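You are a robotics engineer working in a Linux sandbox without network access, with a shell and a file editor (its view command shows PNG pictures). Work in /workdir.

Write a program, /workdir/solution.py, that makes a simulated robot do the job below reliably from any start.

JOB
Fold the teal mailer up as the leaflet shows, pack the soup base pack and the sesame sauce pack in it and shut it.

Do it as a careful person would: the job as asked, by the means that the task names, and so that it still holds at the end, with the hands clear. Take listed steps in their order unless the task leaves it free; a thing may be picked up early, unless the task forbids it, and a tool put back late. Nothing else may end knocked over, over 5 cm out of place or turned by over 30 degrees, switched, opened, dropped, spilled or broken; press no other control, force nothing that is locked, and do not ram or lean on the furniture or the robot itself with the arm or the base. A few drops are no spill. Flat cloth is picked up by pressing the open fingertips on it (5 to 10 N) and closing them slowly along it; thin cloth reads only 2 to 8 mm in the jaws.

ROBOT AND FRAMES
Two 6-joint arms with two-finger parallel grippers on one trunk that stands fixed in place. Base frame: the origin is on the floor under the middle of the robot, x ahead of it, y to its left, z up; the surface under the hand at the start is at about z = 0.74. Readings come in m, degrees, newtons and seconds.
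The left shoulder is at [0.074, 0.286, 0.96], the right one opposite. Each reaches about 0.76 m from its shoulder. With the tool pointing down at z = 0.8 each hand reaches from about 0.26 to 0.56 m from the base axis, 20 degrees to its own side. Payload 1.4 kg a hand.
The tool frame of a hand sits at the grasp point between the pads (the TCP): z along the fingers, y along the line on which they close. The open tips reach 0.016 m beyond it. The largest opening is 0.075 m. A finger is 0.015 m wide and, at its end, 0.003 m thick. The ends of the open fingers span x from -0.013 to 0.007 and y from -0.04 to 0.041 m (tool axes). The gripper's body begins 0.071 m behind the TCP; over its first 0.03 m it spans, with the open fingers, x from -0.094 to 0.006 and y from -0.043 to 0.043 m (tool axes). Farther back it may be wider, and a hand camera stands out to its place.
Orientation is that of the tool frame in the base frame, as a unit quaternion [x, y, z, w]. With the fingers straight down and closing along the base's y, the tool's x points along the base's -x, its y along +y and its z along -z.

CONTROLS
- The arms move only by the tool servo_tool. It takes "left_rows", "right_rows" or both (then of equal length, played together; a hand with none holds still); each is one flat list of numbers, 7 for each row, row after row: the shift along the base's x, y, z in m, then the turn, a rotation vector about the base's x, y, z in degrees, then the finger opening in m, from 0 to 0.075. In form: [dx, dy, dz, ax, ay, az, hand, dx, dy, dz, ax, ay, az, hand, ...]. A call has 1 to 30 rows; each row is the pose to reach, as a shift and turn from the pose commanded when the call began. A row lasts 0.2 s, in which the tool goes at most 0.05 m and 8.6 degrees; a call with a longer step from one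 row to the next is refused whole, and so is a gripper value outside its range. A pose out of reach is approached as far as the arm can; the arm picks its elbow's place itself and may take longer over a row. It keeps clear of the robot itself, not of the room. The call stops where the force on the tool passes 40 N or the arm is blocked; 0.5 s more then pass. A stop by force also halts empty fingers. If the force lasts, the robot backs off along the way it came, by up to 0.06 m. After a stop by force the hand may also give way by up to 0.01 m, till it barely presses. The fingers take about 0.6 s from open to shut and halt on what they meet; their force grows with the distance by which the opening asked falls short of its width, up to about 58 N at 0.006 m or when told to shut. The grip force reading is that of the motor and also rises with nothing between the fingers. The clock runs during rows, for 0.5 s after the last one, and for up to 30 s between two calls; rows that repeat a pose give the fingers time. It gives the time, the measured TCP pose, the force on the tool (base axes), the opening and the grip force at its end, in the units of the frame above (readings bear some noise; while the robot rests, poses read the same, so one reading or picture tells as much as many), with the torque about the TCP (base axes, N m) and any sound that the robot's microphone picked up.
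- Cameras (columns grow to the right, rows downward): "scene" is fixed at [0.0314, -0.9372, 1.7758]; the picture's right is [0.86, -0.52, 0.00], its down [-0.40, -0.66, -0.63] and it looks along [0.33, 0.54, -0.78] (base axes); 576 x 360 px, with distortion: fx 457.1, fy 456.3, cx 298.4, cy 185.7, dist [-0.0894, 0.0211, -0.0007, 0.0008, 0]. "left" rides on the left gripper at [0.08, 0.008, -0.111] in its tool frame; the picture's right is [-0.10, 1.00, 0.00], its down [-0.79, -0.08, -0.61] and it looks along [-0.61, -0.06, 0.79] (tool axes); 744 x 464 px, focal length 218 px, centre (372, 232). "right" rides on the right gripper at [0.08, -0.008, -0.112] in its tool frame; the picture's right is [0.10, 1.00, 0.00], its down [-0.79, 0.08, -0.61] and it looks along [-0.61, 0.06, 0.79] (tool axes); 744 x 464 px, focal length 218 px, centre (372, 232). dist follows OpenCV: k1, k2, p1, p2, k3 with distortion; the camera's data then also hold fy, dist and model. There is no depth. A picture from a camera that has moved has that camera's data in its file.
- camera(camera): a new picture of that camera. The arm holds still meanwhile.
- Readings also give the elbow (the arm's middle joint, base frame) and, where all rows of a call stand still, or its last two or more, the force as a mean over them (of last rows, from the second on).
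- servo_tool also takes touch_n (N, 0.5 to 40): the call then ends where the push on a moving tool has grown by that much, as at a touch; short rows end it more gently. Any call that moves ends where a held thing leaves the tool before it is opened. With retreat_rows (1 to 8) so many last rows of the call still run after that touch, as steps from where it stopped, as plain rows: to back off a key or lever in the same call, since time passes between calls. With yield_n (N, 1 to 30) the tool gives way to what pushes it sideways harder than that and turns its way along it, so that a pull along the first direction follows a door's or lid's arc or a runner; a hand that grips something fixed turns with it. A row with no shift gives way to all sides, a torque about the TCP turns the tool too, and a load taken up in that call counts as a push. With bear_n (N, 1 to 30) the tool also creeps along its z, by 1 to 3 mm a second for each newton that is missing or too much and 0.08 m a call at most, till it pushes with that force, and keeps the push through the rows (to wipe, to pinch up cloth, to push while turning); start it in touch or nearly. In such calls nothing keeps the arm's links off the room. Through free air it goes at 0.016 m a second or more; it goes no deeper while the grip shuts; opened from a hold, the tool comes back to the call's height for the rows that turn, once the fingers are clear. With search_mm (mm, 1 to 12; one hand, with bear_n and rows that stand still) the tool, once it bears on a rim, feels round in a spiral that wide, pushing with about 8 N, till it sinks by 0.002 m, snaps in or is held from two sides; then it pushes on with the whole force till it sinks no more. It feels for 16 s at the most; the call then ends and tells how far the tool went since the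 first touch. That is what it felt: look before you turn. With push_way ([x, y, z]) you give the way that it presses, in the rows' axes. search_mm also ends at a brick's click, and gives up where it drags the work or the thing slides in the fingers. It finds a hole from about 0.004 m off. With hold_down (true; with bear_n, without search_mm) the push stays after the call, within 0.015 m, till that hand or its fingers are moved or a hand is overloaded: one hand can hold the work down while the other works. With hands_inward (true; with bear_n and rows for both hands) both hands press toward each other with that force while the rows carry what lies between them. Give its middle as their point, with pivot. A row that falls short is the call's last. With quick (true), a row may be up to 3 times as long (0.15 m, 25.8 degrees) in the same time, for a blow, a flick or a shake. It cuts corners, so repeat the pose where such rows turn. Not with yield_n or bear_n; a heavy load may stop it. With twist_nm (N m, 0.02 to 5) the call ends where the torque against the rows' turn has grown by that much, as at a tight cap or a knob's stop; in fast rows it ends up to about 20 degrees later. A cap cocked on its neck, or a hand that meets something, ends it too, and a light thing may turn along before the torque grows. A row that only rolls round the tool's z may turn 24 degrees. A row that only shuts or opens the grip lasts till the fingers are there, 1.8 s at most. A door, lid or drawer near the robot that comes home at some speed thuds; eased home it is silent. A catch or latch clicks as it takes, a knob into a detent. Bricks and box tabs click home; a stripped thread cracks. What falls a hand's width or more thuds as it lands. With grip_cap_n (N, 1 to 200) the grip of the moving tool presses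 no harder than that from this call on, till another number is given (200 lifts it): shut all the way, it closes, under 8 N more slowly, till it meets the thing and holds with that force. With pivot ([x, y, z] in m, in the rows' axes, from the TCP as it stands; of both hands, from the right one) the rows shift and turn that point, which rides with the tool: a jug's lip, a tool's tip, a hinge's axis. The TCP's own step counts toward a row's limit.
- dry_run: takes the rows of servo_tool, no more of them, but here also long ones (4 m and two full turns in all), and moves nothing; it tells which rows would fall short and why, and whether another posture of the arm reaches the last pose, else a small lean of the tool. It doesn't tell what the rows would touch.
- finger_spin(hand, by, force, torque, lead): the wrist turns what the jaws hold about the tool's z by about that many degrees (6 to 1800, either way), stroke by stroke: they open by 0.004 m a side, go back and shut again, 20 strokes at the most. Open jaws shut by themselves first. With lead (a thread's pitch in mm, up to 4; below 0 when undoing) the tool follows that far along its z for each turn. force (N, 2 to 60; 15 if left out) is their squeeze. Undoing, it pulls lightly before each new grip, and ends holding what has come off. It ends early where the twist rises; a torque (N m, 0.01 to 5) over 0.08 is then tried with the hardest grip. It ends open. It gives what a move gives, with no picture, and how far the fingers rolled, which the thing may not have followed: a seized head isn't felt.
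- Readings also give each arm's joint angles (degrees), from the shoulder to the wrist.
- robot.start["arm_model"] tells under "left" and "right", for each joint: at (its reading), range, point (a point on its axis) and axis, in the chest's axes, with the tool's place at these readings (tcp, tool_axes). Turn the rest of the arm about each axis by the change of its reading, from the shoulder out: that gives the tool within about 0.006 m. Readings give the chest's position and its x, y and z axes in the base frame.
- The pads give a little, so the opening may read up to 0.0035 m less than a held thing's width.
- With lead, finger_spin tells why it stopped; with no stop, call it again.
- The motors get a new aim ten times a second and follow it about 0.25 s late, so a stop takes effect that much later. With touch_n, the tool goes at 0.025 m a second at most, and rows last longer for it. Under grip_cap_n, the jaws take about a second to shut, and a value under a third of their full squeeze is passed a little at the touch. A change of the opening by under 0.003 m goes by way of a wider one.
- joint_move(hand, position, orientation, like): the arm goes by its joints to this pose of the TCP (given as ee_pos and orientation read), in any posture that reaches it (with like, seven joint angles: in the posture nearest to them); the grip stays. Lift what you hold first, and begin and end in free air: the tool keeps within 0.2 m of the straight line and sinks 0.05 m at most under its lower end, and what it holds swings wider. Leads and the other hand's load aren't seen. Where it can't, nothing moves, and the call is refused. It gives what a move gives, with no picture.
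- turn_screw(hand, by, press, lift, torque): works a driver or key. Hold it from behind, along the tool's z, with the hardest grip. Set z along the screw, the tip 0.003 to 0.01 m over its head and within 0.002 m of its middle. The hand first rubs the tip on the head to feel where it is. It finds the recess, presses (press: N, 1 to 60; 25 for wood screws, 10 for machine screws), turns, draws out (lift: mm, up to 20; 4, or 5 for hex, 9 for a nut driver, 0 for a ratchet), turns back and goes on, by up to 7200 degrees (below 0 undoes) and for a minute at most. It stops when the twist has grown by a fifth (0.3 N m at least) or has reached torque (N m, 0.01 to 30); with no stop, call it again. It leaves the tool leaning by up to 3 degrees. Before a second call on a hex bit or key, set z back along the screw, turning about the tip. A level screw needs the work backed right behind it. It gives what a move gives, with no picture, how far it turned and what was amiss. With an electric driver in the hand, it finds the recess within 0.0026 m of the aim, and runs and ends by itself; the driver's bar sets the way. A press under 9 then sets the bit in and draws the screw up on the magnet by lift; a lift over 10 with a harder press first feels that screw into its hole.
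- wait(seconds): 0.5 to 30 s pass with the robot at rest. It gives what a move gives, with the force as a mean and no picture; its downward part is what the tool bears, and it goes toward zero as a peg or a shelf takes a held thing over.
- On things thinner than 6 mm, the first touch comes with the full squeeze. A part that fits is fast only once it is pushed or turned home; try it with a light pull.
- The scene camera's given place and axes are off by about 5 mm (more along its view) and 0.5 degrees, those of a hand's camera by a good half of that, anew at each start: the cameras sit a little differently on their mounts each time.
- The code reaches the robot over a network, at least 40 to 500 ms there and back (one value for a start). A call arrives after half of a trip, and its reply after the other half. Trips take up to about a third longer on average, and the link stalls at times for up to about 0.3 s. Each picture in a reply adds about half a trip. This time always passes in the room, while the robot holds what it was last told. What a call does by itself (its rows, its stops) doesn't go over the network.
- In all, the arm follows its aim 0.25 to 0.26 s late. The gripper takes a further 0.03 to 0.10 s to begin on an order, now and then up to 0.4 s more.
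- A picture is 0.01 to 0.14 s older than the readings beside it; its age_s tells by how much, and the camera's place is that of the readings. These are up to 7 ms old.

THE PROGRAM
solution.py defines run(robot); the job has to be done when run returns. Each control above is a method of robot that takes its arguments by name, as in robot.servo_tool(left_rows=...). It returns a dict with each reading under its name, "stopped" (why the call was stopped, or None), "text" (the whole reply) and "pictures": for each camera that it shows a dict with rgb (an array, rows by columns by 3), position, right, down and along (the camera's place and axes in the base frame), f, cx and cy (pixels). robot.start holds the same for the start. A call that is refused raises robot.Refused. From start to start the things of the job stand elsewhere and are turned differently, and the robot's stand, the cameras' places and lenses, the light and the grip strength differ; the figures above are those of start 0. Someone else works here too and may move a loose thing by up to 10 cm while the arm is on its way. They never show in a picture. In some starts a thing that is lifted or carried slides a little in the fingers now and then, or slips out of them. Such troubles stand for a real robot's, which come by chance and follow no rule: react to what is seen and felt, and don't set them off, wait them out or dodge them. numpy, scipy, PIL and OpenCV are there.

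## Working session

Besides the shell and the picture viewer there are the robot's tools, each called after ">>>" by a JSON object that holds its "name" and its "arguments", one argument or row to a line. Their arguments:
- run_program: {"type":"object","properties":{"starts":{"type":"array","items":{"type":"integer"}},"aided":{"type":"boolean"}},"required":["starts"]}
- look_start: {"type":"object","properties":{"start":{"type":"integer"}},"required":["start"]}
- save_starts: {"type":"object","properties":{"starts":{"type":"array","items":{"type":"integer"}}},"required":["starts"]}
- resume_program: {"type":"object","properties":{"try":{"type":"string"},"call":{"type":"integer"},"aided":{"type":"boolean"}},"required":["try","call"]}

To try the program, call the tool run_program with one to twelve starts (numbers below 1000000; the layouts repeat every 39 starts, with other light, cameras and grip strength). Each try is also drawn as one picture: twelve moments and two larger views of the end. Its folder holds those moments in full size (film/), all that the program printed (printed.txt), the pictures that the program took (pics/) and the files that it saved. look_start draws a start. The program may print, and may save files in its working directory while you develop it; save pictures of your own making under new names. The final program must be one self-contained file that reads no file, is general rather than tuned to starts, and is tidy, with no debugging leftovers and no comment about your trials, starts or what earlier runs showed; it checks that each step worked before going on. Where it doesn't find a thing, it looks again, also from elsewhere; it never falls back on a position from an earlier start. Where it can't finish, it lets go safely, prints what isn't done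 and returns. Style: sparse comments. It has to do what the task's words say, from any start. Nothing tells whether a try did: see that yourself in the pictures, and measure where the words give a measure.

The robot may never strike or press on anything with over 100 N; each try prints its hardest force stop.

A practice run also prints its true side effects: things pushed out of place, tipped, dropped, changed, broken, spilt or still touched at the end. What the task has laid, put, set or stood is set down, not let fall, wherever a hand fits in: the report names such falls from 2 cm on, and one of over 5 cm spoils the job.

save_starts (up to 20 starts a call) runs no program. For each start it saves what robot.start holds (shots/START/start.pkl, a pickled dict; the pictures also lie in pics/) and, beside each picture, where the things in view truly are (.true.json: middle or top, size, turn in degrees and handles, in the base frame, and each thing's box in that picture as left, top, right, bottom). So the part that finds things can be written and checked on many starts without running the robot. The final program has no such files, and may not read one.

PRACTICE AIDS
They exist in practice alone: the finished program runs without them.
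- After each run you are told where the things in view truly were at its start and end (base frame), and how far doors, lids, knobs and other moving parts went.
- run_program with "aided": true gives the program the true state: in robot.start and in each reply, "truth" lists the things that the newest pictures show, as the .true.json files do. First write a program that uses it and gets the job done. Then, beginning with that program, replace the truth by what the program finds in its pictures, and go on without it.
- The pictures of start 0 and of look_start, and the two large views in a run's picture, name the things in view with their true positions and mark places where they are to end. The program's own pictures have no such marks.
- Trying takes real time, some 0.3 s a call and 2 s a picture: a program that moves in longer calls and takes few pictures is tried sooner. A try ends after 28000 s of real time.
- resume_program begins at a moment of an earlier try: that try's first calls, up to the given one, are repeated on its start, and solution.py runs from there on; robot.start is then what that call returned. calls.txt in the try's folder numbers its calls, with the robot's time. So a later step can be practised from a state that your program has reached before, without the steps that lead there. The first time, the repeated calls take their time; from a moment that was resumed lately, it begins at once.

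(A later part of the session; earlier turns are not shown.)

>>> {"name": "run_program", "arguments": {
  "starts": [212,235,236,238,241,244,246,252,253,259,264,270],
  "aided": true
}}

```text
start 212: the program ran to its end; ended at 1417 s after 696 calls; force stops 0; side effects: none; picture: runs/083_start212/film.png
truly, at the start (base frame, m): teal mailer middle [0.346, -0.146, 0.741], turned -32.0 degrees; soup base pack middle [0.252, 0.226, 0.748], turned -80.0 degrees; teal mailer inside top [0.348, -0.143, 0.743], turned -32.0 degrees; sesame sauce pack middle [0.424, 0.203, 0.748], turned 108.0 degrees; teal mailer front wall middle [0.304, -0.215, 0.741], turned to 0.0 degrees (shut 90.0, open 0.0); teal mailer back wall middle [0.389, -0.077, 0.741], turned to -0.0 degrees (shut 90.0, open 0.0); teal mailer right outer wall middle [0.446, -0.209, 0.741], turned to -0.0 degrees (shut 90.0, open 0.0); teal mailer right front ear middle [0.395, -0.27, 0.741], turned to -0.0 degrees (shut 90.0, open 0.0); teal mailer right back ear middle [0.48, -0.135, 0.741], turned to 0.0 degrees (shut 90.0, open 0.0); teal mailer right wall top middle [0.474, -0.226, 0.741], turned to -0.0 degrees (shut 90.0, open 0.0); teal mailer left outer wall middle [0.246, -0.084, 0.741], turned to -0.0 degrees (shut 90.0, open 0.0); teal mailer left front ear middle [0.213, -0.157, 0.741], turned to -0.0 degrees (shut 90.0, open 0.0); teal mailer left back ear middle [0.297, -0.022, 0.741], turned to 0.0 degrees (shut 90.0, open 0.0); teal mailer right inner wall middle [0.501, -0.243, 0.741], turned to -0.0 degrees (shut 90.0, open 0.0); teal mailer left wall top middle [0.218, -0.066, 0.741], turned to -0.0 degrees (shut 90.0, open 0.0); teal mailer lid middle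 [0.431, -0.01, 0.741], turned to -0.0 degrees (shut 90.0, open 0.0)
truly, at the end (base frame, m): teal mailer middle [0.406, -0.038, 0.741], turned -93.0 degrees; teal mailer right wall top middle [0.402, -0.123, 0.801], turned to 81.0 degrees (shut 90.0, open 0.0); teal mailer left wall top middle [0.41, 0.047, 0.801], turned to 79.7 degrees (shut 90.0, open 0.0); teal mailer left front ear middle [0.377, 0.048, 0.772], turned to 89.4 degrees (shut 90.0, open 0.0); teal mailer right front ear middle [0.369, -0.122, 0.772], turned to 89.4 degrees (shut 90.0, open 0.0); teal mailer right lid wing middle [0.403, -0.115, 0.777], turned to 89.2 degrees (shut 90.0, open 0.0); teal mailer left lid wing middle [0.41, 0.039, 0.777], turned to 90.0 degrees (shut 90.0, open 0.0); teal mailer left inner wall middle [0.409, 0.043, 0.773], turned to 99.5 degrees (shut 90.0, open 0.0); teal mailer right outer wall middle [0.402, -0.127, 0.771], turned to 89.6 degrees (shut 90.0, open 0.0); teal mailer right inner wall middle [0.402, -0.119, 0.773], turned to 98.3 degrees (shut 90.0, open 0.0); teal mailer left outer wall middle [0.41, 0.05, 0.771], turned to 89.6 degrees (shut 90.0, open 0.0); teal mailer lid middle [0.406, -0.038, 0.798], turned to 91.4 degrees (shut 90.0, open 0.0); teal mailer front wall middle [0.351, -0.036, 0.77], turned to 82.9 degrees (shut 90.0, open 0.0); teal mailer tuck flap middle [0.357, -0.036, 0.77], turned to 88.0 degrees (shut 90.0, open 0.0); teal mailer back wall middle [0.457, -0.04, 0.771], turned to 91.3 degrees (shut 90.0, open 0.0); leaflet middle [0.678, -0.039, 0.873], turned -92.0 degrees
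truly, parts that move: teal mailer front wall turns from 90 (shut) to 0 (open) degrees: 0 at the start, -0.1 to 143.3 on the way, 82.9 at the end; teal mailer back wall turns from 90 (shut) to 0 (open) degrees: -0 at the start, -0.1 to 91.3 on the way, 91.3 at the end; teal mailer right outer wall turns from 90 (shut) to 0 (open) degrees: -0 at the start, -0 to 90.4 on the way, 89.6 at the end; teal mailer right front ear turns from 90 (shut) to 0 (open) degrees: -0 at the start, -14.4 to 145.7 on the way, 89.4 at the end; teal mailer right back ear turns from 90 (shut) to 0 (open) degrees: 0 at the start, -1 to 147.7 on the way, 89.5 at the end; teal mailer right wall top turns from 90 (shut) to 0 (open) degrees: -0 at the start, -0 to 98 on the way, 81 at the end; teal mailer left outer wall turns from 90 (shut) to 0 (open) degrees: -0 at the start, -0 to 90.4 on the way, 89.6 at the end; teal mailer left front ear turns from 90 (shut) to 0 (open) degrees: -0 at the start, -14.4 to 148.7 on the way, 89.4 at the end

start 235: the program ran to its end; ended at 1153 s after 584 calls; force stops 0; side effects: none; picture: runs/083_start235/film.png
truly, at the start (base frame, m): teal mailer middle [0.388, -0.179, 0.741], turned -76.0 degrees; soup base pack middle [0.437, 0.179, 0.748], turned 103.0 degrees; teal mailer inside top [0.392, -0.178, 0.743], turned -76.0 degrees; sesame sauce pack middle [0.527, 0.061, 0.748], turned 6.0 degrees; teal mailer front wall middle [0.309, -0.199, 0.741], turned to 0.0 degrees (shut 90.0, open 0.0); teal mailer right front ear middle [0.337, -0.303, 0.741], turned to -0.0 degrees (shut 90.0, open 0.0); teal mailer right outer wall middle [0.416, -0.294, 0.741], turned to -0.0 degrees (shut 90.0, open 0.0); teal mailer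 left front ear middle [0.284, -0.094, 0.741], turned to -0.0 degrees (shut 90.0, open 0.0); teal mailer right wall top middle [0.424, -0.326, 0.741], turned to -0.0 degrees (shut 90.0, open 0.0); teal mailer back wall middle [0.466, -0.16, 0.741], turned to -0.0 degrees (shut 90.0, open 0.0); teal mailer left outer wall middle [0.359, -0.065, 0.741], turned to -0.0 degrees (shut 90.0, open 0.0); teal mailer right inner wall middle [0.432, -0.357, 0.741], turned to -0.0 degrees (shut 90.0, open 0.0); teal mailer right back ear middle [0.491, -0.264, 0.741], turned to 0.0 degrees (shut 90.0, open 0.0); teal mailer left wall top middle [0.351, -0.033, 0.741], turned to -0.0 degrees (shut 90.0, open 0.0); teal mailer left back ear middle [0.439, -0.056, 0.741], turned to 0.0 degrees (shut 90.0, open 0.0); teal mailer left inner wall middle [0.343, -0.002, 0.741], turned to -0.0 degrees (shut 90.0, open 0.0)
truly, at the end (base frame, m): teal mailer right wall top middle [0.406, -0.134, 0.801], turned to 81.0 degrees (shut 90.0, open 0.0); teal mailer left wall top middle [0.423, 0.036, 0.801], turned to 81.0 degrees (shut 90.0, open 0.0); teal mailer left front ear middle [0.391, 0.039, 0.772], turned to 89.4 degrees (shut 90.0, open 0.0); teal mailer right front ear middle [0.373, -0.13, 0.772], turned to 89.4 degrees (shut 90.0, open 0.0); teal mailer right lid wing middle [0.407, -0.125, 0.777], turned to 91.2 degrees (shut 90.0, open 0.0); teal mailer right outer wall middle [0.405, -0.137, 0.771], turned to 89.6 degrees (shut 90.0, open 0.0); teal mailer right inner wall middle [0.406, -0.13, 0.773], turned to 98.2 degrees (shut 90.0, open 0.0); teal mailer left lid wing middle [0.423, 0.028, 0.777], turned to 89.0 degrees (shut 90.0, open 0.0); teal mailer left inner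 wall middle [0.422, 0.032, 0.773], turned to 98.2 degrees (shut 90.0, open 0.0); teal mailer left outer wall middle [0.423, 0.039, 0.771], turned to 89.6 degrees (shut 90.0, open 0.0); teal mailer lid middle [0.414, -0.049, 0.798], turned to 91.4 degrees (shut 90.0, open 0.0); teal mailer front wall middle [0.36, -0.043, 0.771], turned to 83.5 degrees (shut 90.0, open 0.0); teal mailer tuck flap middle [0.365, -0.044, 0.77], turned to 88.0 degrees (shut 90.0, open 0.0); teal mailer back wall middle [0.465, -0.054, 0.771], turned to 91.3 degrees (shut 90.0, open 0.0)
truly, parts that move: teal mailer front wall turns from 90 (shut) to 0 (open) degrees: 0 at the start, 0 to 143.6 on the way, 83.5 at the end; teal mailer right front ear turns from 90 (shut) to 0 (open) degrees: -0 at the start, -14.8 to 149.6 on the way, 89.4 at the end; teal mailer right outer wall turns from 90 (shut) to 0 (open) degrees: -0 at the start, -0 to 90.4 on the way, 89.6 at the end; teal mailer left front ear turns from 90 (shut) to 0 (open) degrees: -0 at the start, -14.8 to 147 on the way, 89.4 at the end; teal mailer right wall top turns from 90 (shut) to 0 (open) degrees: -0 at the start, -0.1 to 97.3 on the way, 81 at the end; teal mailer back wall turns from 90 (shut) to 0 (open) degrees: -0 at the start, -0 to 91.3 on the way, 91.3 at the end; teal mailer left outer wall turns from 90 (shut) to 0 (open) degrees: -0 at the start, -0.1 to 90.4 on the way, 89.6 at the end; teal mailer right inner wall turns from 90 (shut) to 0 (open) degrees: -0 at the start, -0 to 112.8 on the way, 98.2 at the end

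start 236: the program ran to its end; ended at 1183 s after 632 calls; force stops 1, the hardest at 40 N; side effects: none; picture: runs/083_start236/film.png
truly, at the start (base frame, m): teal mailer middle [0.336, -0.036, 0.741], turned -92.0 degrees; soup base pack middle [0.45, 0.18, 0.748], turned 11.0 degrees; teal mailer inside top [0.34, -0.036, 0.743], turned -92.0 degrees; sesame sauce pack middle [0.576, 0.112, 0.748], turned -91.0 degrees; teal mailer left inner wall middle [0.342, 0.147, 0.741], turned to -0.0 degrees (shut 90.0, open 0.0); teal mailer left wall top middle [0.341, 0.115, 0.741], turned to -0.0 degrees (shut 90.0, open 0.0); teal mailer right outer wall middle [0.332, -0.154, 0.741], turned to -0.0 degrees (shut 90.0, open 0.0); teal mailer right front ear middle [0.252, -0.14, 0.741], turned to -0.0 degrees (shut 90.0, open 0.0); teal mailer left outer wall middle [0.34, 0.082, 0.741], turned to -0.0 degrees (shut 90.0, open 0.0); teal mailer right wall top middle [0.33, -0.186, 0.741], turned to -0.0 degrees (shut 90.0, open 0.0); teal mailer left front ear middle [0.26, 0.074, 0.741], turned to -0.0 degrees (shut 90.0, open 0.0); teal mailer front wall middle [0.255, -0.033, 0.741], turned to 0.0 degrees (shut 90.0, open 0.0); teal mailer right back ear middle [0.412, -0.146, 0.741], turned to 0.0 degrees (shut 90.0, open 0.0); teal mailer right inner wall middle [0.329, -0.218, 0.741], turned to -0.0 degrees (shut 90.0, open 0.0); teal mailer back wall middle [0.417, -0.039, 0.741], turned to -0.0 degrees (shut 90.0, open 0.0); teal mailer left back ear middle [0.419, 0.069, 0.741], turned to 0.0 degrees (shut 90.0, open 0.0)
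truly, at the end (base frame, m): teal mailer right wall top middle [0.409, -0.134, 0.801], turned to 79.3 degrees (shut 90.0, open 0.0); teal mailer left wall top middle [0.426, 0.036, 0.801], turned to 79.1 degrees (shut 90.0, open 0.0); teal mailer left front ear middle [0.394, 0.039, 0.772], turned to 89.4 degrees (shut 90.0, open 0.0); teal mailer right front ear middle [0.377, -0.131, 0.772], turned to 89.4 degrees (shut 90.0, open 0.0); teal mailer right lid wing middle [0.411, -0.125, 0.777], turned to 91.0 degrees (shut 90.0, open 0.0); teal mailer left lid wing middle [0.426, 0.027, 0.777], turned to 90.8 degrees (shut 90.0, open 0.0); teal mailer right inner wall middle [0.409, -0.13, 0.773], turned to 99.9 degrees (shut 90.0, open 0.0); teal mailer left inner wall middle [0.426, 0.032, 0.773], turned to 100.0 degrees (shut 90.0, open 0.0); teal mailer right outer wall middle [0.409, -0.137, 0.771], turned to 89.6 degrees (shut 90.0, open 0.0); teal mailer left outer wall middle [0.426, 0.039, 0.771], turned to 89.6 degrees (shut 90.0, open 0.0); teal mailer lid middle [0.418, -0.049, 0.798], turned to 91.4 degrees (shut 90.0, open 0.0); teal mailer front wall middle [0.363, -0.044, 0.771], turned to 84.0 degrees (shut 90.0, open 0.0); teal mailer tuck flap middle [0.369, -0.044, 0.77], turned to 88.1 degrees (shut 90.0, open 0.0); teal mailer back wall middle [0.468, -0.054, 0.771], turned to 91.3 degrees (shut 90.0, open 0.0); leaflet middle [0.784, -0.109, 0.873], turned -79.0 degrees
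truly, parts that move: teal mailer left inner wall turns from 90 (shut) to 0 (open) degrees: -0 at the start, -0 to 110 on the way, 100 at the end; teal mailer left wall top turns from 90 (shut) to 0 (open) degrees: -0 at the start, -0.2 to 93.8 on the way, 79.1 at the end; teal mailer right outer wall turns from 90 (shut) to 0 (open) degrees: -0 at the start, -0 to 90.4 on the way, 89.6 at the end; teal mailer right front ear turns from 90 (shut) to 0 (open) degrees: -0 at the start, -11.7 to 150.9 on the way, 89.4 at the end; teal mailer left outer wall turns from 90 (shut) to 0 (open) degrees: -0 at the start, -0.5 to 90.4 on the way, 89.6 at the end; teal mailer right wall top turns from 90 (shut) to 0 (open) degrees: -0 at the start, -0.1 to 85.3 on the way, 79.3 at the end; teal mailer left front ear turns from 90 (shut) to 0 (open) degrees: -0 at the start, -11.7 to 147 on the way, 89.4 at the end; teal mailer front wall turns from 90 (shut) to 0 (open) degrees: 0 at the start, 0 to 142.1 on the way, 84 at the end

start 238: the program ran to its end; ended at 1293 s after 632 calls; force stops 1, the hardest at 40 N; side effects: none; picture: runs/083_start238/film.png
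truly, at the start (base frame, m): teal mailer middle [0.37, -0.132, 0.741], turned -44.0 degrees; soup base pack middle [0.354, 0.104, 0.748], turned 72.0 degrees; teal mailer inside top [0.373, -0.129, 0.743], turned -44.0 degrees; sesame sauce pack middle [0.466, 0.126, 0.748], turned -158.0 degrees; teal mailer front wall middle [0.314, -0.19, 0.741], turned to 0.0 degrees (shut 90.0, open 0.0); teal mailer right front ear middle [0.391, -0.264, 0.741], turned to -0.0 degrees (shut 90.0, open 0.0); teal mailer right outer wall middle [0.454, -0.215, 0.741], turned to -0.0 degrees (shut 90.0, open 0.0); teal mailer left front ear middle [0.238, -0.114, 0.741], turned to -0.0 degrees (shut 90.0, open 0.0); teal mailer back wall middle [0.427, -0.074, 0.741], turned to -0.0 degrees (shut 90.0, open 0.0); teal mailer right wall top middle [0.478, -0.238, 0.741], turned to -0.0 degrees (shut 90.0, open 0.0); teal mailer left outer wall middle [0.286, -0.05, 0.741], turned to -0.0 degrees (shut 90.0, open 0.0); teal mailer right back ear middle [0.502, -0.151, 0.741], turned to 0.0 degrees (shut 90.0, open 0.0); teal mailer right inner wall middle [0.5, -0.26, 0.741], turned to -0.0 degrees (shut 90.0, open 0.0); teal mailer left wall top middle [0.262, -0.026, 0.741], turned to -0.0 degrees (shut 90.0, open 0.0); teal mailer left back ear middle [0.349, 0.0, 0.741], turned to 0.0 degrees (shut 90.0, open 0.0); teal mailer left inner wall middle [0.24, -0.004, 0.741], turned to -0.0 degrees (shut 90.0, open 0.0)
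truly, at the end (base frame, m): teal mailer middle [0.408, -0.049, 0.741], turned -97.0 degrees; teal mailer right wall top middle [0.397, -0.133, 0.801], turned to 84.0 degrees (shut 90.0, open 0.0); teal mailer left wall top middle [0.419, 0.036, 0.801], turned to 79.5 degrees (shut 90.0, open 0.0); teal mailer left front ear middle [0.387, 0.04, 0.772], turned to 89.4 degrees (shut 90.0, open 0.0); teal mailer right front ear middle [0.365, -0.129, 0.772], turned to 89.4 degrees (shut 90.0, open 0.0); teal mailer right lid wing middle [0.399, -0.125, 0.777], turned to 89.9 degrees (shut 90.0, open 0.0); teal mailer left lid wing middle [0.419, 0.028, 0.777], turned to 89.0 degrees (shut 90.0, open 0.0); teal mailer right outer wall middle [0.396, -0.137, 0.771], turned to 89.6 degrees (shut 90.0, open 0.0); teal mailer right inner wall middle [0.397, -0.129, 0.773], turned to 95.3 degrees (shut 90.0, open 0.0); teal mailer left inner wall middle [0.418, 0.032, 0.773], turned to 99.7 degrees (shut 90.0, open 0.0); teal mailer left outer wall middle [0.419, 0.039, 0.771], turned to 89.6 degrees (shut 90.0, open 0.0); teal mailer lid middle [0.408, -0.049, 0.798], turned to 91.4 degrees (shut 90.0, open 0.0); teal mailer front wall middle [0.353, -0.042, 0.77], turned to 83.3 degrees (shut 90.0, open 0.0); teal mailer tuck flap middle [0.359, -0.042, 0.77], turned to 88.0 degrees (shut 90.0, open 0.0); teal mailer back wall middle [0.458, -0.055, 0.771], turned to 91.3 degrees (shut 90.0, open 0.0)
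truly, parts that move: teal mailer front wall turns from 90 (shut) to 0 (open) degrees: 0 at the start, 0 to 141.2 on the way, 83.3 at the end; teal mailer right front ear turns from 90 (shut) to 0 (open) degrees: -0 at the start, -9.8 to 148.9 on the way, 89.4 at the end; teal mailer right outer wall turns from 90 (shut) to 0 (open) degrees: -0 at the start, -0 to 90.4 on the way, 89.6 at the end; teal mailer left front ear turns from 90 (shut) to 0 (open) degrees: -0 at the start, -9.8 to 145.5 on the way, 89.4 at the end; teal mailer back wall turns from 90 (shut) to 0 (open) degrees: -0 at the start, -0 to 91.3 on the way, 91.3 at the end; teal mailer right wall top turns from 90 (shut) to 0 (open) degrees: -0 at the start, -0.1 to 97.9 on the way, 84 at the end; teal mailer left outer wall turns from 90 (shut) to 0 (open) degrees: -0 at the start, -0 to 90.4 on the way, 89.6 at the end; teal mailer right back ear turns from 90 (shut) to 0 (open) degrees: 0 at the start, -1.1 to 141.4 on the way, 89.4 at the end

start 241: the program ran to its end; ended at 1302 s after 593 calls; force stops 0; side effects: none; picture: runs/083_start241/film.png
truly, at the start (base frame, m): teal mailer middle [0.382, -0.154, 0.741], turned -61.0 degrees; soup base pack middle [0.354, 0.099, 0.748], turned -12.0 degrees; teal mailer inside top [0.386, -0.152, 0.743], turned -61.0 degrees; sesame sauce pack middle [0.517, 0.087, 0.748], turned 131.0 degrees; teal mailer right front ear middle [0.364, -0.286, 0.741], turned to -0.0 degrees (shut 90.0, open 0.0); teal mailer right outer wall middle [0.439, -0.257, 0.741], turned to -0.0 degrees (shut 90.0, open 0.0); teal mailer right wall top middle [0.454, -0.286, 0.741], turned to -0.0 degrees (shut 90.0, open 0.0); teal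 mailer front wall middle [0.311, -0.192, 0.741], turned to 0.0 degrees (shut 90.0, open 0.0); teal mailer right inner wall middle [0.47, -0.314, 0.741], turned to -0.0 degrees (shut 90.0, open 0.0); teal mailer right back ear middle [0.503, -0.21, 0.741], turned to 0.0 degrees (shut 90.0, open 0.0); teal mailer back wall middle [0.453, -0.115, 0.741], turned to -0.0 degrees (shut 90.0, open 0.0); teal mailer left front ear middle [0.261, -0.097, 0.741], turned to -0.0 degrees (shut 90.0, open 0.0); teal mailer left outer wall middle [0.325, -0.05, 0.741], turned to -0.0 degrees (shut 90.0, open 0.0); teal mailer right lid wing middle [0.57, -0.163, 0.741], turned to 0.0 degrees (shut 90.0, open 0.0); teal mailer lid middle [0.523, -0.077, 0.741], turned to -0.0 degrees (shut 90.0, open 0.0); teal mailer left back ear middle [0.4, -0.021, 0.741], turned to 0.0 degrees (shut 90.0, open 0.0)
truly, at the end (base frame, m): teal mailer middle [0.415, -0.044, 0.741], turned -95.0 degrees; teal mailer right wall top middle [0.408, -0.129, 0.801], turned to 79.9 degrees (shut 90.0, open 0.0); teal mailer left wall top middle [0.422, 0.041, 0.801], turned to 80.1 degrees (shut 90.0, open 0.0); teal mailer left front ear middle [0.39, 0.043, 0.772], turned to 89.4 degrees (shut 90.0, open 0.0); teal mailer right front ear middle [0.376, -0.126, 0.772], turned to 89.4 degrees (shut 90.0, open 0.0); teal mailer right lid wing middle [0.41, -0.121, 0.777], turned to 90.5 degrees (shut 90.0, open 0.0); teal mailer right inner wall middle [0.408, -0.125, 0.773], turned to 99.3 degrees (shut 90.0, open 0.0); teal mailer right outer wall middle [0.408, -0.132, 0.771], turned to 89.6 degrees (shut 90.0, open 0.0); teal mailer left lid wing middle [0.423, 0.033, 0.777], turned to 89.0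 degrees (shut 90.0, open 0.0); teal mailer left inner wall middle [0.422, 0.037, 0.773], turned to 99.1 degrees (shut 90.0, open 0.0); teal mailer left outer wall middle [0.423, 0.044, 0.771], turned to 89.6 degrees (shut 90.0, open 0.0); teal mailer lid middle [0.415, -0.044, 0.798], turned to 91.4 degrees (shut 90.0, open 0.0); teal mailer front wall middle [0.36, -0.039, 0.77], turned to 83.0 degrees (shut 90.0, open 0.0); teal mailer tuck flap middle [0.366, -0.04, 0.77], turned to 88.0 degrees (shut 90.0, open 0.0); teal mailer back wall middle [0.466, -0.048, 0.771], turned to 91.3 degrees (shut 90.0, open 0.0); leaflet middle [0.769, -0.088, 0.873], turned -94.0 degrees
truly, parts that move: teal mailer right front ear turns from 90 (shut) to 0 (open) degrees: -0 at the start, -11.1 to 146.6 on the way, 89.4 at the end; teal mailer right outer wall turns from 90 (shut) to 0 (open) degrees: -0 at the start, -0 to 90.4 on the way, 89.6 at the end; teal mailer right wall top turns from 90 (shut) to 0 (open) degrees: -0 at the start, -0.1 to 97.1 on the way, 79.9 at the end; teal mailer front wall turns from 90 (shut) to 0 (open) degrees: 0 at the start, 0 to 141.8 on the way, 83 at the end; teal mailer right inner wall turns from 90 (shut) to 0 (open) degrees: -0 at the start, -0 to 109.3 on the way, 99.3 at the end; teal mailer right back ear turns from 90 (shut) to 0 (open) degrees: 0 at the start, -1 to 145.5 on the way, 89.5 at the end; teal mailer back wall turns from 90 (shut) to 0 (open) degrees: -0 at the start, -0 to 91.3 on the way, 91.3 at the end; teal mailer left front ear turns from 90 (shut) to 0 (open) degrees: -0 at the start, -11.1 to 148.7 on the way, 89.4 at the end

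start 244: the program ran to its end; ended at 1288 s after 595 calls; force stops 0; side effects: none; picture: runs/083_start244/film.png
truly, at the start (base frame, m): teal mailer middle [0.392, -0.19, 0.741], turned -85.0 degrees; soup base pack middle [0.37, 0.127, 0.748], turned 166.0 degrees; teal mailer inside top [0.396, -0.19, 0.743], turned -85.0 degrees; sesame sauce pack middle [0.542, 0.101, 0.748], turned -86.0 degrees; teal mailer front wall middle [0.312, -0.197, 0.741], turned to 0.0 degrees (shut 90.0, open 0.0); teal mailer right front ear middle [0.322, -0.304, 0.741], turned to -0.0 degrees (shut 90.0, open 0.0); teal mailer right outer wall middle [0.402, -0.308, 0.741], turned to -0.0 degrees (shut 90.0, open 0.0); teal mailer right wall top middle [0.405, -0.341, 0.741], turned to -0.0 degrees (shut 90.0, open 0.0); teal mailer back wall middle [0.473, -0.184, 0.741], turned to -0.0 degrees (shut 90.0, open 0.0); teal mailer right back ear middle [0.48, -0.291, 0.741], turned to 0.0 degrees (shut 90.0, open 0.0); teal mailer right inner wall middle [0.407, -0.373, 0.741], turned to -0.0 degrees (shut 90.0, open 0.0); teal mailer left front ear middle [0.304, -0.09, 0.741], turned to -0.0 degrees (shut 90.0, open 0.0); teal mailer left outer wall middle [0.383, -0.073, 0.741], turned to -0.0 degrees (shut 90.0, open 0.0); teal mailer left back ear middle [0.463, -0.077, 0.741], turned to 0.0 degrees (shut 90.0, open 0.0); teal mailer left wall top middle [0.38, -0.04, 0.741], turned to -0.0 degrees (shut 90.0, open 0.0); teal mailer lid middle [0.552, -0.177, 0.741], turned to -0.0 degrees (shut 90.0, open 0.0)
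truly, at the end (base frame, m): teal mailer middle [0.421, -0.041, 0.741], turned -95.0 degrees; teal mailer right wall top middle [0.413, -0.125, 0.801], turned to 80.1 degrees (shut 90.0, open 0.0); teal mailer left wall top middle [0.429, 0.044, 0.801], turned to 81.7 degrees (shut 90.0, open 0.0); teal mailer left front ear middle [0.397, 0.047, 0.772], turned to 89.4 degrees (shut 90.0, open 0.0); teal mailer right front ear middle [0.381, -0.122, 0.772], turned to 89.4 degrees (shut 90.0, open 0.0); teal mailer right lid wing middle [0.415, -0.117, 0.777], turned to 91.7 degrees (shut 90.0, open 0.0); teal mailer right inner wall middle [0.413, -0.122, 0.773], turned to 99.1 degrees (shut 90.0, open 0.0); teal mailer right outer wall middle [0.413, -0.129, 0.771], turned to 89.6 degrees (shut 90.0, open 0.0); teal mailer left lid wing middle [0.429, 0.036, 0.777], turned to 89.0 degrees (shut 90.0, open 0.0); teal mailer left inner wall middle [0.428, 0.041, 0.773], turned to 97.5 degrees (shut 90.0, open 0.0); teal mailer left outer wall middle [0.429, 0.048, 0.771], turned to 89.6 degrees (shut 90.0, open 0.0); teal mailer lid middle [0.421, -0.041, 0.798], turned to 91.4 degrees (shut 90.0, open 0.0); teal mailer front wall middle [0.366, -0.036, 0.771], turned to 83.8 degrees (shut 90.0, open 0.0); teal mailer tuck flap middle [0.372, -0.036, 0.77], turned to 88.1 degrees (shut 90.0, open 0.0); teal mailer back wall middle [0.471, -0.045, 0.771], turned to 91.3 degrees (shut 90.0, open 0.0); leaflet middle [0.763, -0.206, 0.873], turned -101.0 degrees
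truly, parts that move: teal mailer front wall turns from 90 (shut) to 0 (open) degrees: 0 at the start, 0 to 141.4 on the way, 83.8 at the end; teal mailer right front ear turns from 90 (shut) to 0 (open) degrees: -0 at the start, -10.3 to 146.6 on the way, 89.4 at the end; teal mailer right outer wall turns from 90 (shut) to 0 (open) degrees: -0 at the start, -0 to 90.4 on the way, 89.6 at the end; teal mailer right wall top turns from 90 (shut) to 0 (open) degrees: -0 at the start, -0 to 97.4 on the way, 80.1 at the end; teal mailer back wall turns from 90 (shut) to 0 (open) degrees: -0 at the start, -0 to 91.3 on the way, 91.3 at the end; teal mailer right back ear turns from 90 (shut) to 0 (open) degrees: 0 at the start, -1 to 147.4 on the way, 89.5 at the end; teal mailer right inner wall turns from 90 (shut) to 0 (open) degrees: -0 at the start, -0 to 109.3 on the way, 99.1 at the end; teal mailer left front ear turns from 90 (shut) to 0 (open) degrees: -0 at the start, -10.3 to 146.8 on the way, 89.4 at the end

start 246: the program ran to its end; ended at 1218 s after 593 calls; force stops 0; side effects: none; picture: runs/083_start246/film.png
truly, at the start (base frame, m): teal mailer middle [0.468, -0.219, 0.741], turned -74.0 degrees; soup base pack middle [0.399, 0.071, 0.748], turned 52.0 degrees; teal mailer inside top [0.472, -0.218, 0.743], turned -74.0 degrees; sesame sauce pack middle [0.53, 0.032, 0.748], turned -111.0 degrees; teal mailer front wall middle [0.391, -0.241, 0.741], turned to 0.0 degrees (shut 90.0, open 0.0); teal mailer left front ear middle [0.363, -0.137, 0.741], turned to -0.0 degrees (shut 90.0, open 0.0); teal mailer right front ear middle [0.421, -0.344, 0.741], turned to -0.0 degrees (shut 90.0, open 0.0); teal mailer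 left outer wall middle [0.436, -0.105, 0.741], turned to -0.0 degrees (shut 90.0, open 0.0); teal mailer left wall top middle [0.427, -0.074, 0.741], turned to -0.0 degrees (shut 90.0, open 0.0); teal mailer right outer wall middle [0.5, -0.333, 0.741], turned to -0.0 degrees (shut 90.0, open 0.0); teal mailer left inner wall middle [0.419, -0.043, 0.741], turned to -0.0 degrees (shut 90.0, open 0.0); teal mailer right wall top middle [0.509, -0.364, 0.741], turned to -0.0 degrees (shut 90.0, open 0.0); teal mailer back wall middle [0.546, -0.197, 0.741], turned to -0.0 degrees (shut 90.0, open 0.0); teal mailer left back ear middle [0.516, -0.094, 0.741], turned to 0.0 degrees (shut 90.0, open 0.0); teal mailer right inner wall middle [0.518, -0.395, 0.741], turned to -0.0 degrees (shut 90.0, open 0.0); teal mailer right back ear middle [0.574, -0.301, 0.741], turned to 0.0 degrees (shut 90.0, open 0.0)
truly, at the end (base frame, m): teal mailer right wall top middle [0.421, -0.12, 0.801], turned to 81.2 degrees (shut 90.0, open 0.0); teal mailer left wall top middle [0.431, 0.05, 0.801], turned to 79.7 degrees (shut 90.0, open 0.0); teal mailer left front ear middle [0.399, 0.052, 0.772], turned to 89.4 degrees (shut 90.0, open 0.0); teal mailer right front ear middle [0.389, -0.118, 0.772], turned to 89.4 degrees (shut 90.0, open 0.0); teal mailer right lid wing middle [0.422, -0.111, 0.777], turned to 90.8 degrees (shut 90.0, open 0.0); teal mailer right outer wall middle [0.421, -0.123, 0.771], turned to 89.6 degrees (shut 90.0, open 0.0); teal mailer right inner wall middle [0.421, -0.116, 0.773], turned to 98.0 degrees (shut 90.0, open 0.0); teal mailer left lid wing middle [0.432, 0.042, 0.777], turned to 89.0 degrees (shut 90.0, open 0.0); teal mailer left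 inner wall middle [0.431, 0.046, 0.773], turned to 99.5 degrees (shut 90.0, open 0.0); teal mailer left outer wall middle [0.431, 0.053, 0.771], turned to 89.6 degrees (shut 90.0, open 0.0); teal mailer lid middle [0.426, -0.035, 0.798], turned to 91.4 degrees (shut 90.0, open 0.0); teal mailer front wall middle [0.371, -0.032, 0.771], turned to 83.7 degrees (shut 90.0, open 0.0); teal mailer tuck flap middle [0.377, -0.032, 0.77], turned to 88.1 degrees (shut 90.0, open 0.0)
truly, parts that move: teal mailer front wall turns from 90 (shut) to 0 (open) degrees: 0 at the start, 0 to 142.1 on the way, 83.7 at the end; teal mailer left front ear turns from 90 (shut) to 0 (open) degrees: -0 at the start, -11.8 to 146.8 on the way, 89.4 at the end; teal mailer right front ear turns from 90 (shut) to 0 (open) degrees: -0 at the start, -11.8 to 146.8 on the way, 89.4 at the end; teal mailer left outer wall turns from 90 (shut) to 0 (open) degrees: -0 at the start, -0 to 90.4 on the way, 89.6 at the end; teal mailer left wall top turns from 90 (shut) to 0 (open) degrees: -0 at the start, -0.3 to 98 on the way, 79.7 at the end; teal mailer right outer wall turns from 90 (shut) to 0 (open) degrees: -0 at the start, -0 to 90.4 on the way, 89.6 at the end; teal mailer left inner wall turns from 90 (shut) to 0 (open) degrees: -0 at the start, -0 to 109.8 on the way, 99.5 at the end; teal mailer right wall top turns from 90 (shut) to 0 (open) degrees: -0 at the start, -0.1 to 98.1 on the way, 81.2 at the end

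start 252: the program ran to its end; ended at 1146 s after 577 calls; force stops 0; side effects: none; picture: runs/083_start252/film.png
truly, at the start (base frame, m): teal mailer middle [0.424, -0.147, 0.741], turned -123.0 degrees; soup base pack middle [0.387, 0.079, 0.748], turned 155.0 degrees; teal mailer inside top [0.428, -0.149, 0.743], turned -123.0 degrees; sesame sauce pack middle [0.545, 0.097, 0.748], turned -138.0 degrees; teal mailer right front ear middle [0.299, -0.193, 0.741], turned to -0.0 degrees (shut 90.0, open 0.0); teal mailer front wall middle [0.357, -0.102, 0.741], turned to 0.0 degrees (shut 90.0, open 0.0); teal mailer right outer wall middle [0.36, -0.245, 0.741], turned to -0.0 degrees (shut 90.0, open 0.0); teal mailer right wall top middle [0.342, -0.273, 0.741], turned to -0.0 degrees (shut 90.0, open 0.0); teal mailer right inner wall middle [0.324, -0.3, 0.741], turned to -0.0 degrees (shut 90.0, open 0.0); teal mailer right back ear middle [0.432, -0.28, 0.741], turned to 0.0 degrees (shut 90.0, open 0.0); teal mailer left front ear middle [0.417, -0.013, 0.741], turned to -0.0 degrees (shut 90.0, open 0.0); teal mailer back wall middle [0.492, -0.191, 0.741], turned to -0.0 degrees (shut 90.0, open 0.0); teal mailer left outer wall middle [0.489, -0.048, 0.741], turned to -0.0 degrees (shut 90.0, open 0.0); teal mailer left wall top middle [0.507, -0.021, 0.741], turned to -0.0 degrees (shut 90.0, open 0.0); teal mailer left back ear middle [0.55, -0.1, 0.741], turned to 0.0 degrees (shut 90.0, open 0.0); teal mailer right lid wing middle [0.505, -0.317, 0.741], turned to 0.0 degrees (shut 90.0, open 0.0)
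truly, at the end (base frame, m): teal mailer middle [0.429, -0.046, 0.741], turned -96.0 degrees; teal mailer left wall top middle [0.437, 0.039, 0.801], turned to 81.2 degrees (shut 90.0, open 0.0); teal mailer right wall top middle [0.42, -0.131, 0.801], turned to 80.7 degrees (shut 90.0, open 0.0); teal mailer left front ear middle [0.405, 0.042, 0.772], turned to 89.4 degrees (shut 90.0, open 0.0); teal mailer right front ear middle [0.388, -0.128, 0.772], turned to 89.4 degrees (shut 90.0, open 0.0); teal mailer left lid wing middle [0.437, 0.031, 0.777], turned to 89.0 degrees (shut 90.0, open 0.0); teal mailer right lid wing middle [0.422, -0.122, 0.777], turned to 92.2 degrees (shut 90.0, open 0.0); teal mailer left inner wall middle [0.437, 0.035, 0.773], turned to 98.1 degrees (shut 90.0, open 0.0); teal mailer left outer wall middle [0.437, 0.042, 0.771], turned to 89.6 degrees (shut 90.0, open 0.0); teal mailer right outer wall middle [0.42, -0.134, 0.771], turned to 89.6 degrees (shut 90.0, open 0.0); teal mailer right inner wall middle [0.421, -0.127, 0.773], turned to 98.5 degrees (shut 90.0, open 0.0); teal mailer lid middle [0.429, -0.046, 0.798], turned to 91.4 degrees (shut 90.0, open 0.0); teal mailer front wall middle [0.374, -0.041, 0.771], turned to 83.6 degrees (shut 90.0, open 0.0); teal mailer tuck flap middle [0.38, -0.041, 0.77], turned to 88.0 degrees (shut 90.0, open 0.0); teal mailer back wall middle [0.479, -0.051, 0.771], turned to 91.3 degrees (shut 90.0, open 0.0); leaflet middle [0.752, -0.115, 0.873], turned -81.0 degrees
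truly, parts that move: teal mailer right front ear turns from 90 (shut) to 0 (open) degrees: -0 at the start, -13.3 to 150.4 on the way, 89.4 at the end; teal mailer front wall turns from 90 (shut) to 0 (open) degrees: 0 at the start, 0 to 142.8 on the way, 83.6 at the end; teal mailer right outer wall turns from 90 (shut) to 0 (open) degrees: -0 at the start, -0 to 90.4 on the way, 89.6 at the end; teal mailer right wall top turns from 90 (shut) to 0 (open) degrees: -0 at the start, -0 to 98.1 on the way, 80.7 at the end; teal mailer right inner wall turns from 90 (shut) to 0 (open) degrees: -0 at the start, -0 to 109.6 on the way, 98.5 at the end; teal mailer right back ear turns from 90 (shut) to 0 (open) degrees: 0 at the start, -1 to 142.8 on the way, 89.5 at the end; teal mailer left front ear turns from 90 (shut) to 0 (open) degrees: -0 at the start, -13.3 to 147.9 on the way, 89.4 at the end; teal mailer back wall turns from 90 (shut) to 0 (open) degrees: -0 at the start, -0 to 91.3 on the way, 91.3 at the end

start 253: the program ran to its end; ended at 1611 s after 672 calls; force stops 0; side effects: none; picture: runs/083_start253/film.png
truly, at the start (base frame, m): teal mailer middle [0.492, -0.311, 0.741], turned -108.0 degrees; soup base pack middle [0.402, -0.041, 0.748], turned 55.0 degrees; teal mailer inside top [0.495, -0.312, 0.743], turned -108.0 degrees; sesame sauce pack middle [0.688, 0.005, 0.748], turned -2.0 degrees; teal mailer right front ear middle [0.383, -0.389, 0.741], turned to -0.0 degrees (shut 90.0, open 0.0); teal mailer front wall middle [0.415, -0.287, 0.741], turned to 0.0 degrees (shut 90.0, open 0.0); teal mailer right outer wall middle [0.456, -0.424, 0.741], turned to -0.0 degrees (shut 90.0, open 0.0); teal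 mailer right wall top middle [0.446, -0.455, 0.741], turned to -0.0 degrees (shut 90.0, open 0.0); teal mailer right inner wall middle [0.436, -0.485, 0.741], turned to -0.0 degrees (shut 90.0, open 0.0); teal mailer left front ear middle [0.449, -0.185, 0.741], turned to -0.0 degrees (shut 90.0, open 0.0); teal mailer right back ear middle [0.535, -0.438, 0.741], turned to 0.0 degrees (shut 90.0, open 0.0); teal mailer back wall middle [0.569, -0.336, 0.741], turned to -0.0 degrees (shut 90.0, open 0.0); teal mailer left outer wall middle [0.528, -0.199, 0.741], turned to -0.0 degrees (shut 90.0, open 0.0); teal mailer left wall top middle [0.538, -0.168, 0.741], turned to -0.0 degrees (shut 90.0, open 0.0); teal mailer left back ear middle [0.6, -0.233, 0.741], turned to 0.0 degrees (shut 90.0, open 0.0); teal mailer left inner wall middle [0.548, -0.137, 0.741], turned to -0.0 degrees (shut 90.0, open 0.0)
truly, at the end (base frame, m): teal mailer middle [0.422, -0.036, 0.741], turned -93.0 degrees; teal mailer right wall top middle [0.418, -0.121, 0.801], turned to 80.3 degrees (shut 90.0, open 0.0); teal mailer left wall top middle [0.426, 0.049, 0.801], turned to 80.4 degrees (shut 90.0, open 0.0); teal mailer right front ear middle [0.385, -0.119, 0.772], turned to 89.4 degrees (shut 90.0, open 0.0); teal mailer left front ear middle [0.393, 0.051, 0.772], turned to 89.4 degrees (shut 90.0, open 0.0); teal mailer right lid wing middle [0.419, -0.113, 0.777], turned to 90.0 degrees (shut 90.0, open 0.0); teal mailer right inner wall middle [0.418, -0.117, 0.773], turned to 98.9 degrees (shut 90.0, open 0.0); teal mailer right outer wall middle [0.417, -0.124, 0.771], turned to 89.6 degrees (shut 90.0, open 0.0); teal mailer left lid wing middle [0.426, 0.041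, 0.777], turned to 90.1 degrees (shut 90.0, open 0.0); teal mailer left inner wall middle [0.426, 0.045, 0.773], turned to 98.8 degrees (shut 90.0, open 0.0); teal mailer left outer wall middle [0.426, 0.052, 0.771], turned to 89.6 degrees (shut 90.0, open 0.0); teal mailer lid middle [0.422, -0.036, 0.798], turned to 91.3 degrees (shut 90.0, open 0.0); teal mailer front wall middle [0.366, -0.033, 0.77], turned to 82.7 degrees (shut 90.0, open 0.0); teal mailer tuck flap middle [0.373, -0.034, 0.77], turned to 88.0 degrees (shut 90.0, open 0.0); teal mailer back wall middle [0.472, -0.038, 0.771], turned to 91.3 degrees (shut 90.0, open 0.0)
truly, parts that move: teal mailer right front ear turns from 90 (shut) to 0 (open) degrees: -0 at the start, -9.9 to 148 on the way, 89.4 at the end; teal mailer front wall turns from 90 (shut) to 0 (open) degrees: 0 at the start, 0 to 141.2 on the way, 82.7 at the end; teal mailer right outer wall turns from 90 (shut) to 0 (open) degrees: -0 at the start, -0 to 90.4 on the way, 89.6 at the end; teal mailer right wall top turns from 90 (shut) to 0 (open) degrees: -0 at the start, -0.1 to 95.8 on the way, 80.3 at the end; teal mailer right inner wall turns from 90 (shut) to 0 (open) degrees: -0 at the start, -0 to 109.7 on the way, 98.9 at the end; teal mailer left front ear turns from 90 (shut) to 0 (open) degrees: -0 at the start, -9.9 to 149.1 on the way, 89.4 at the end; teal mailer right back ear turns from 90 (shut) to 0 (open) degrees: 0 at the start, -1.1 to 143.1 on the way, 89.5 at the end; teal mailer back wall turns from 90 (shut) to 0 (open) degrees: -0 at the start, -0 to 91.3 on the way, 91.3 at the end

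start 259: the program ran to its end; ended at 1233 s after 650 calls; force stops 0; side effects: none; picture: runs/083_start259/film.png
truly, at the start (base frame, m): teal mailer middle [0.31, -0.168, 0.741], turned -66.0 degrees; soup base pack middle [0.359, 0.162, 0.748], turned -50.0 degrees; teal mailer inside top [0.314, -0.166, 0.743], turned -66.0 degrees; sesame sauce pack middle [0.477, 0.11, 0.748], turned 27.0 degrees; teal mailer back wall middle [0.384, -0.135, 0.741], turned to -0.0 degrees (shut 90.0, open 0.0); teal mailer right back ear middle [0.427, -0.233, 0.741], turned to 0.0 degrees (shut 90.0, open 0.0); teal mailer right outer wall middle [0.358, -0.275, 0.741], turned to -0.0 degrees (shut 90.0, open 0.0); teal mailer lid middle [0.457, -0.102, 0.741], turned to -0.0 degrees (shut 90.0, open 0.0); teal mailer front wall middle [0.237, -0.201, 0.741], turned to 0.0 degrees (shut 90.0, open 0.0); teal mailer left back ear middle [0.339, -0.037, 0.741], turned to 0.0 degrees (shut 90.0, open 0.0); teal mailer right wall top middle [0.372, -0.305, 0.741], turned to -0.0 degrees (shut 90.0, open 0.0); teal mailer right lid wing middle [0.497, -0.192, 0.741], turned to 0.0 degrees (shut 90.0, open 0.0); teal mailer left outer wall middle [0.262, -0.06, 0.741], turned to -0.0 degrees (shut 90.0, open 0.0); teal mailer right front ear middle [0.281, -0.298, 0.741], turned to -0.0 degrees (shut 90.0, open 0.0); teal mailer left lid wing middle [0.417, -0.012, 0.741], turned to 0.0 degrees (shut 90.0, open 0.0); teal mailer right inner wall middle [0.385, -0.335, 0.741], turned to -0.0 degrees (shut 90.0, open 0.0)
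truly, at the end (base frame, m): teal mailer right wall top middle [0.403, -0.13, 0.801], turned to 79.7 degrees (shut 90.0, open 0.0); teal mailer left wall top middle [0.419, 0.04, 0.801], turned to 79.6 degrees (shut 90.0, open 0.0); teal mailer right front ear middle [0.371, -0.127, 0.772], turned to 89.4 degrees (shut 90.0, open 0.0); teal mailer left front ear middle [0.387, 0.043, 0.772], turned to 89.4 degrees (shut 90.0, open 0.0); teal mailer right lid wing middle [0.405, -0.122, 0.777], turned to 89.8 degrees (shut 90.0, open 0.0); teal mailer right inner wall middle [0.403, -0.126, 0.773], turned to 99.5 degrees (shut 90.0, open 0.0); teal mailer right outer wall middle [0.403, -0.133, 0.771], turned to 89.6 degrees (shut 90.0, open 0.0); teal mailer left lid wing middle [0.42, 0.032, 0.777], turned to 89.7 degrees (shut 90.0, open 0.0); teal mailer left inner wall middle [0.419, 0.036, 0.773], turned to 99.6 degrees (shut 90.0, open 0.0); teal mailer left outer wall middle [0.42, 0.043, 0.771], turned to 89.6 degrees (shut 90.0, open 0.0); teal mailer lid middle [0.411, -0.045, 0.798], turned to 91.3 degrees (shut 90.0, open 0.0); teal mailer front wall middle [0.357, -0.04, 0.771], turned to 83.8 degrees (shut 90.0, open 0.0); teal mailer tuck flap middle [0.362, -0.04, 0.77], turned to 88.1 degrees (shut 90.0, open 0.0); teal mailer back wall middle [0.462, -0.05, 0.771], turned to 91.3 degrees (shut 90.0, open 0.0); leaflet middle [0.721, -0.096, 0.873], turned -78.0 degrees
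truly, parts that move: teal mailer back wall turns from 90 (shut) to 0 (open) degrees: -0 at the start, -0 to 91.3 on the way, 91.3 at the end; teal mailer right back ear turns from 90 (shut) to 0 (open) degrees: 0 at the start, -1 to 143.7 on the way, 89.5 at the end; teal mailer right outer wall turns from 90 (shut) to 0 (open) degrees: -0 at the start, -0 to 90.4 on the way, 89.6 at the end; teal mailer lid turns from 90 (shut) to 0 (open) degrees: -0 at the start, -1.5 to 91.4 on the way, 91.3 at the end; teal mailer front wall turns from 90 (shut) to 0 (open) degrees: 0 at the start, 0 to 141.6 on the way, 83.8 at the end; teal mailer left back ear turns from 90 (shut) to 0 (open) degrees: 0 at the start, -4.6 to 141.7 on the way, 89.5 at the end; teal mailer right wall top turns from 90 (shut) to 0 (open) degrees: -0 at the start, -0 to 97.3 on the way, 79.7 at the end; teal mailer right lid wing turns from 90 (shut) to 0 (open) degrees: 0 at the start, 0 to 156.1 on the way, 89.8 at the end

start 264: the program ran to its end; ended at 1304 s after 639 calls; force stops 0; side effects: none; picture: runs/083_start264/film.png
truly, at the start (base frame, m): teal mailer middle [0.445, -0.256, 0.741], turned 170.0 degrees; soup base pack middle [0.394, 0.013, 0.748], turned -96.0 degrees; teal mailer inside top [0.444, -0.26, 0.743], turned 170.0 degrees; sesame sauce pack middle [0.579, -0.03, 0.748], turned 103.0 degrees; teal mailer right outer wall middle [0.329, -0.236, 0.741], turned to -0.0 degrees (shut 90.0, open 0.0); teal mailer right wall top middle [0.296, -0.23, 0.741], turned to -0.0 degrees (shut 90.0, open 0.0); teal mailer right inner wall middle [0.265, -0.224, 0.741], turned to -0.0 degrees (shut 90.0, open 0.0); teal mailer right back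 ear middle [0.325, -0.316, 0.741], turned to 0.0 degrees (shut 90.0, open 0.0); teal mailer right front ear middle [0.353, -0.159, 0.741], turned to -0.0 degrees (shut 90.0, open 0.0); teal mailer back wall middle [0.431, -0.336, 0.741], turned to -0.0 degrees (shut 90.0, open 0.0); teal mailer right lid wing middle [0.32, -0.397, 0.741], turned to 0.0 degrees (shut 90.0, open 0.0); teal mailer front wall middle [0.459, -0.177, 0.741], turned to 0.0 degrees (shut 90.0, open 0.0); teal mailer lid middle [0.417, -0.414, 0.741], turned to -0.0 degrees (shut 90.0, open 0.0); teal mailer left back ear middle [0.537, -0.353, 0.741], turned to 0.0 degrees (shut 90.0, open 0.0); teal mailer left outer wall middle [0.561, -0.277, 0.741], turned to -0.0 degrees (shut 90.0, open 0.0); teal mailer left front ear middle [0.564, -0.197, 0.741], turned to -0.0 degrees (shut 90.0, open 0.0)
truly, at the end (base frame, m): teal mailer middle [0.425, -0.044, 0.741], turned -97.0 degrees; teal mailer right wall top middle [0.415, -0.128, 0.801], turned to 80.8 degrees (shut 90.0, open 0.0); teal mailer left wall top middle [0.435, 0.041, 0.801], turned to 80.2 degrees (shut 90.0, open 0.0); teal mailer left front ear middle [0.403, 0.045, 0.772], turned to 89.4 degrees (shut 90.0, open 0.0); teal mailer right front ear middle [0.383, -0.125, 0.772], turned to 89.4 degrees (shut 90.0, open 0.0); teal mailer right lid wing middle [0.417, -0.121, 0.777], turned to 89.0 degrees (shut 90.0, open 0.0); teal mailer left lid wing middle [0.435, 0.033, 0.777], turned to 89.0 degrees (shut 90.0, open 0.0); teal mailer right inner wall middle [0.415, -0.125, 0.773], turned to 98.4 degrees (shut 90.0, open 0.0); teal mailer right outer wall middle [0.414, -0.132, 0.771], turned to 89.6 degrees (shut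 90.0, open 0.0); teal mailer left inner wall middle [0.435, 0.037, 0.773], turned to 99.0 degrees (shut 90.0, open 0.0); teal mailer left outer wall middle [0.435, 0.044, 0.771], turned to 89.6 degrees (shut 90.0, open 0.0); teal mailer lid middle [0.425, -0.044, 0.798], turned to 91.3 degrees (shut 90.0, open 0.0); teal mailer front wall middle [0.371, -0.037, 0.771], turned to 83.7 degrees (shut 90.0, open 0.0); teal mailer tuck flap middle [0.376, -0.038, 0.77], turned to 88.1 degrees (shut 90.0, open 0.0); teal mailer back wall middle [0.475, -0.05, 0.771], turned to 91.3 degrees (shut 90.0, open 0.0)
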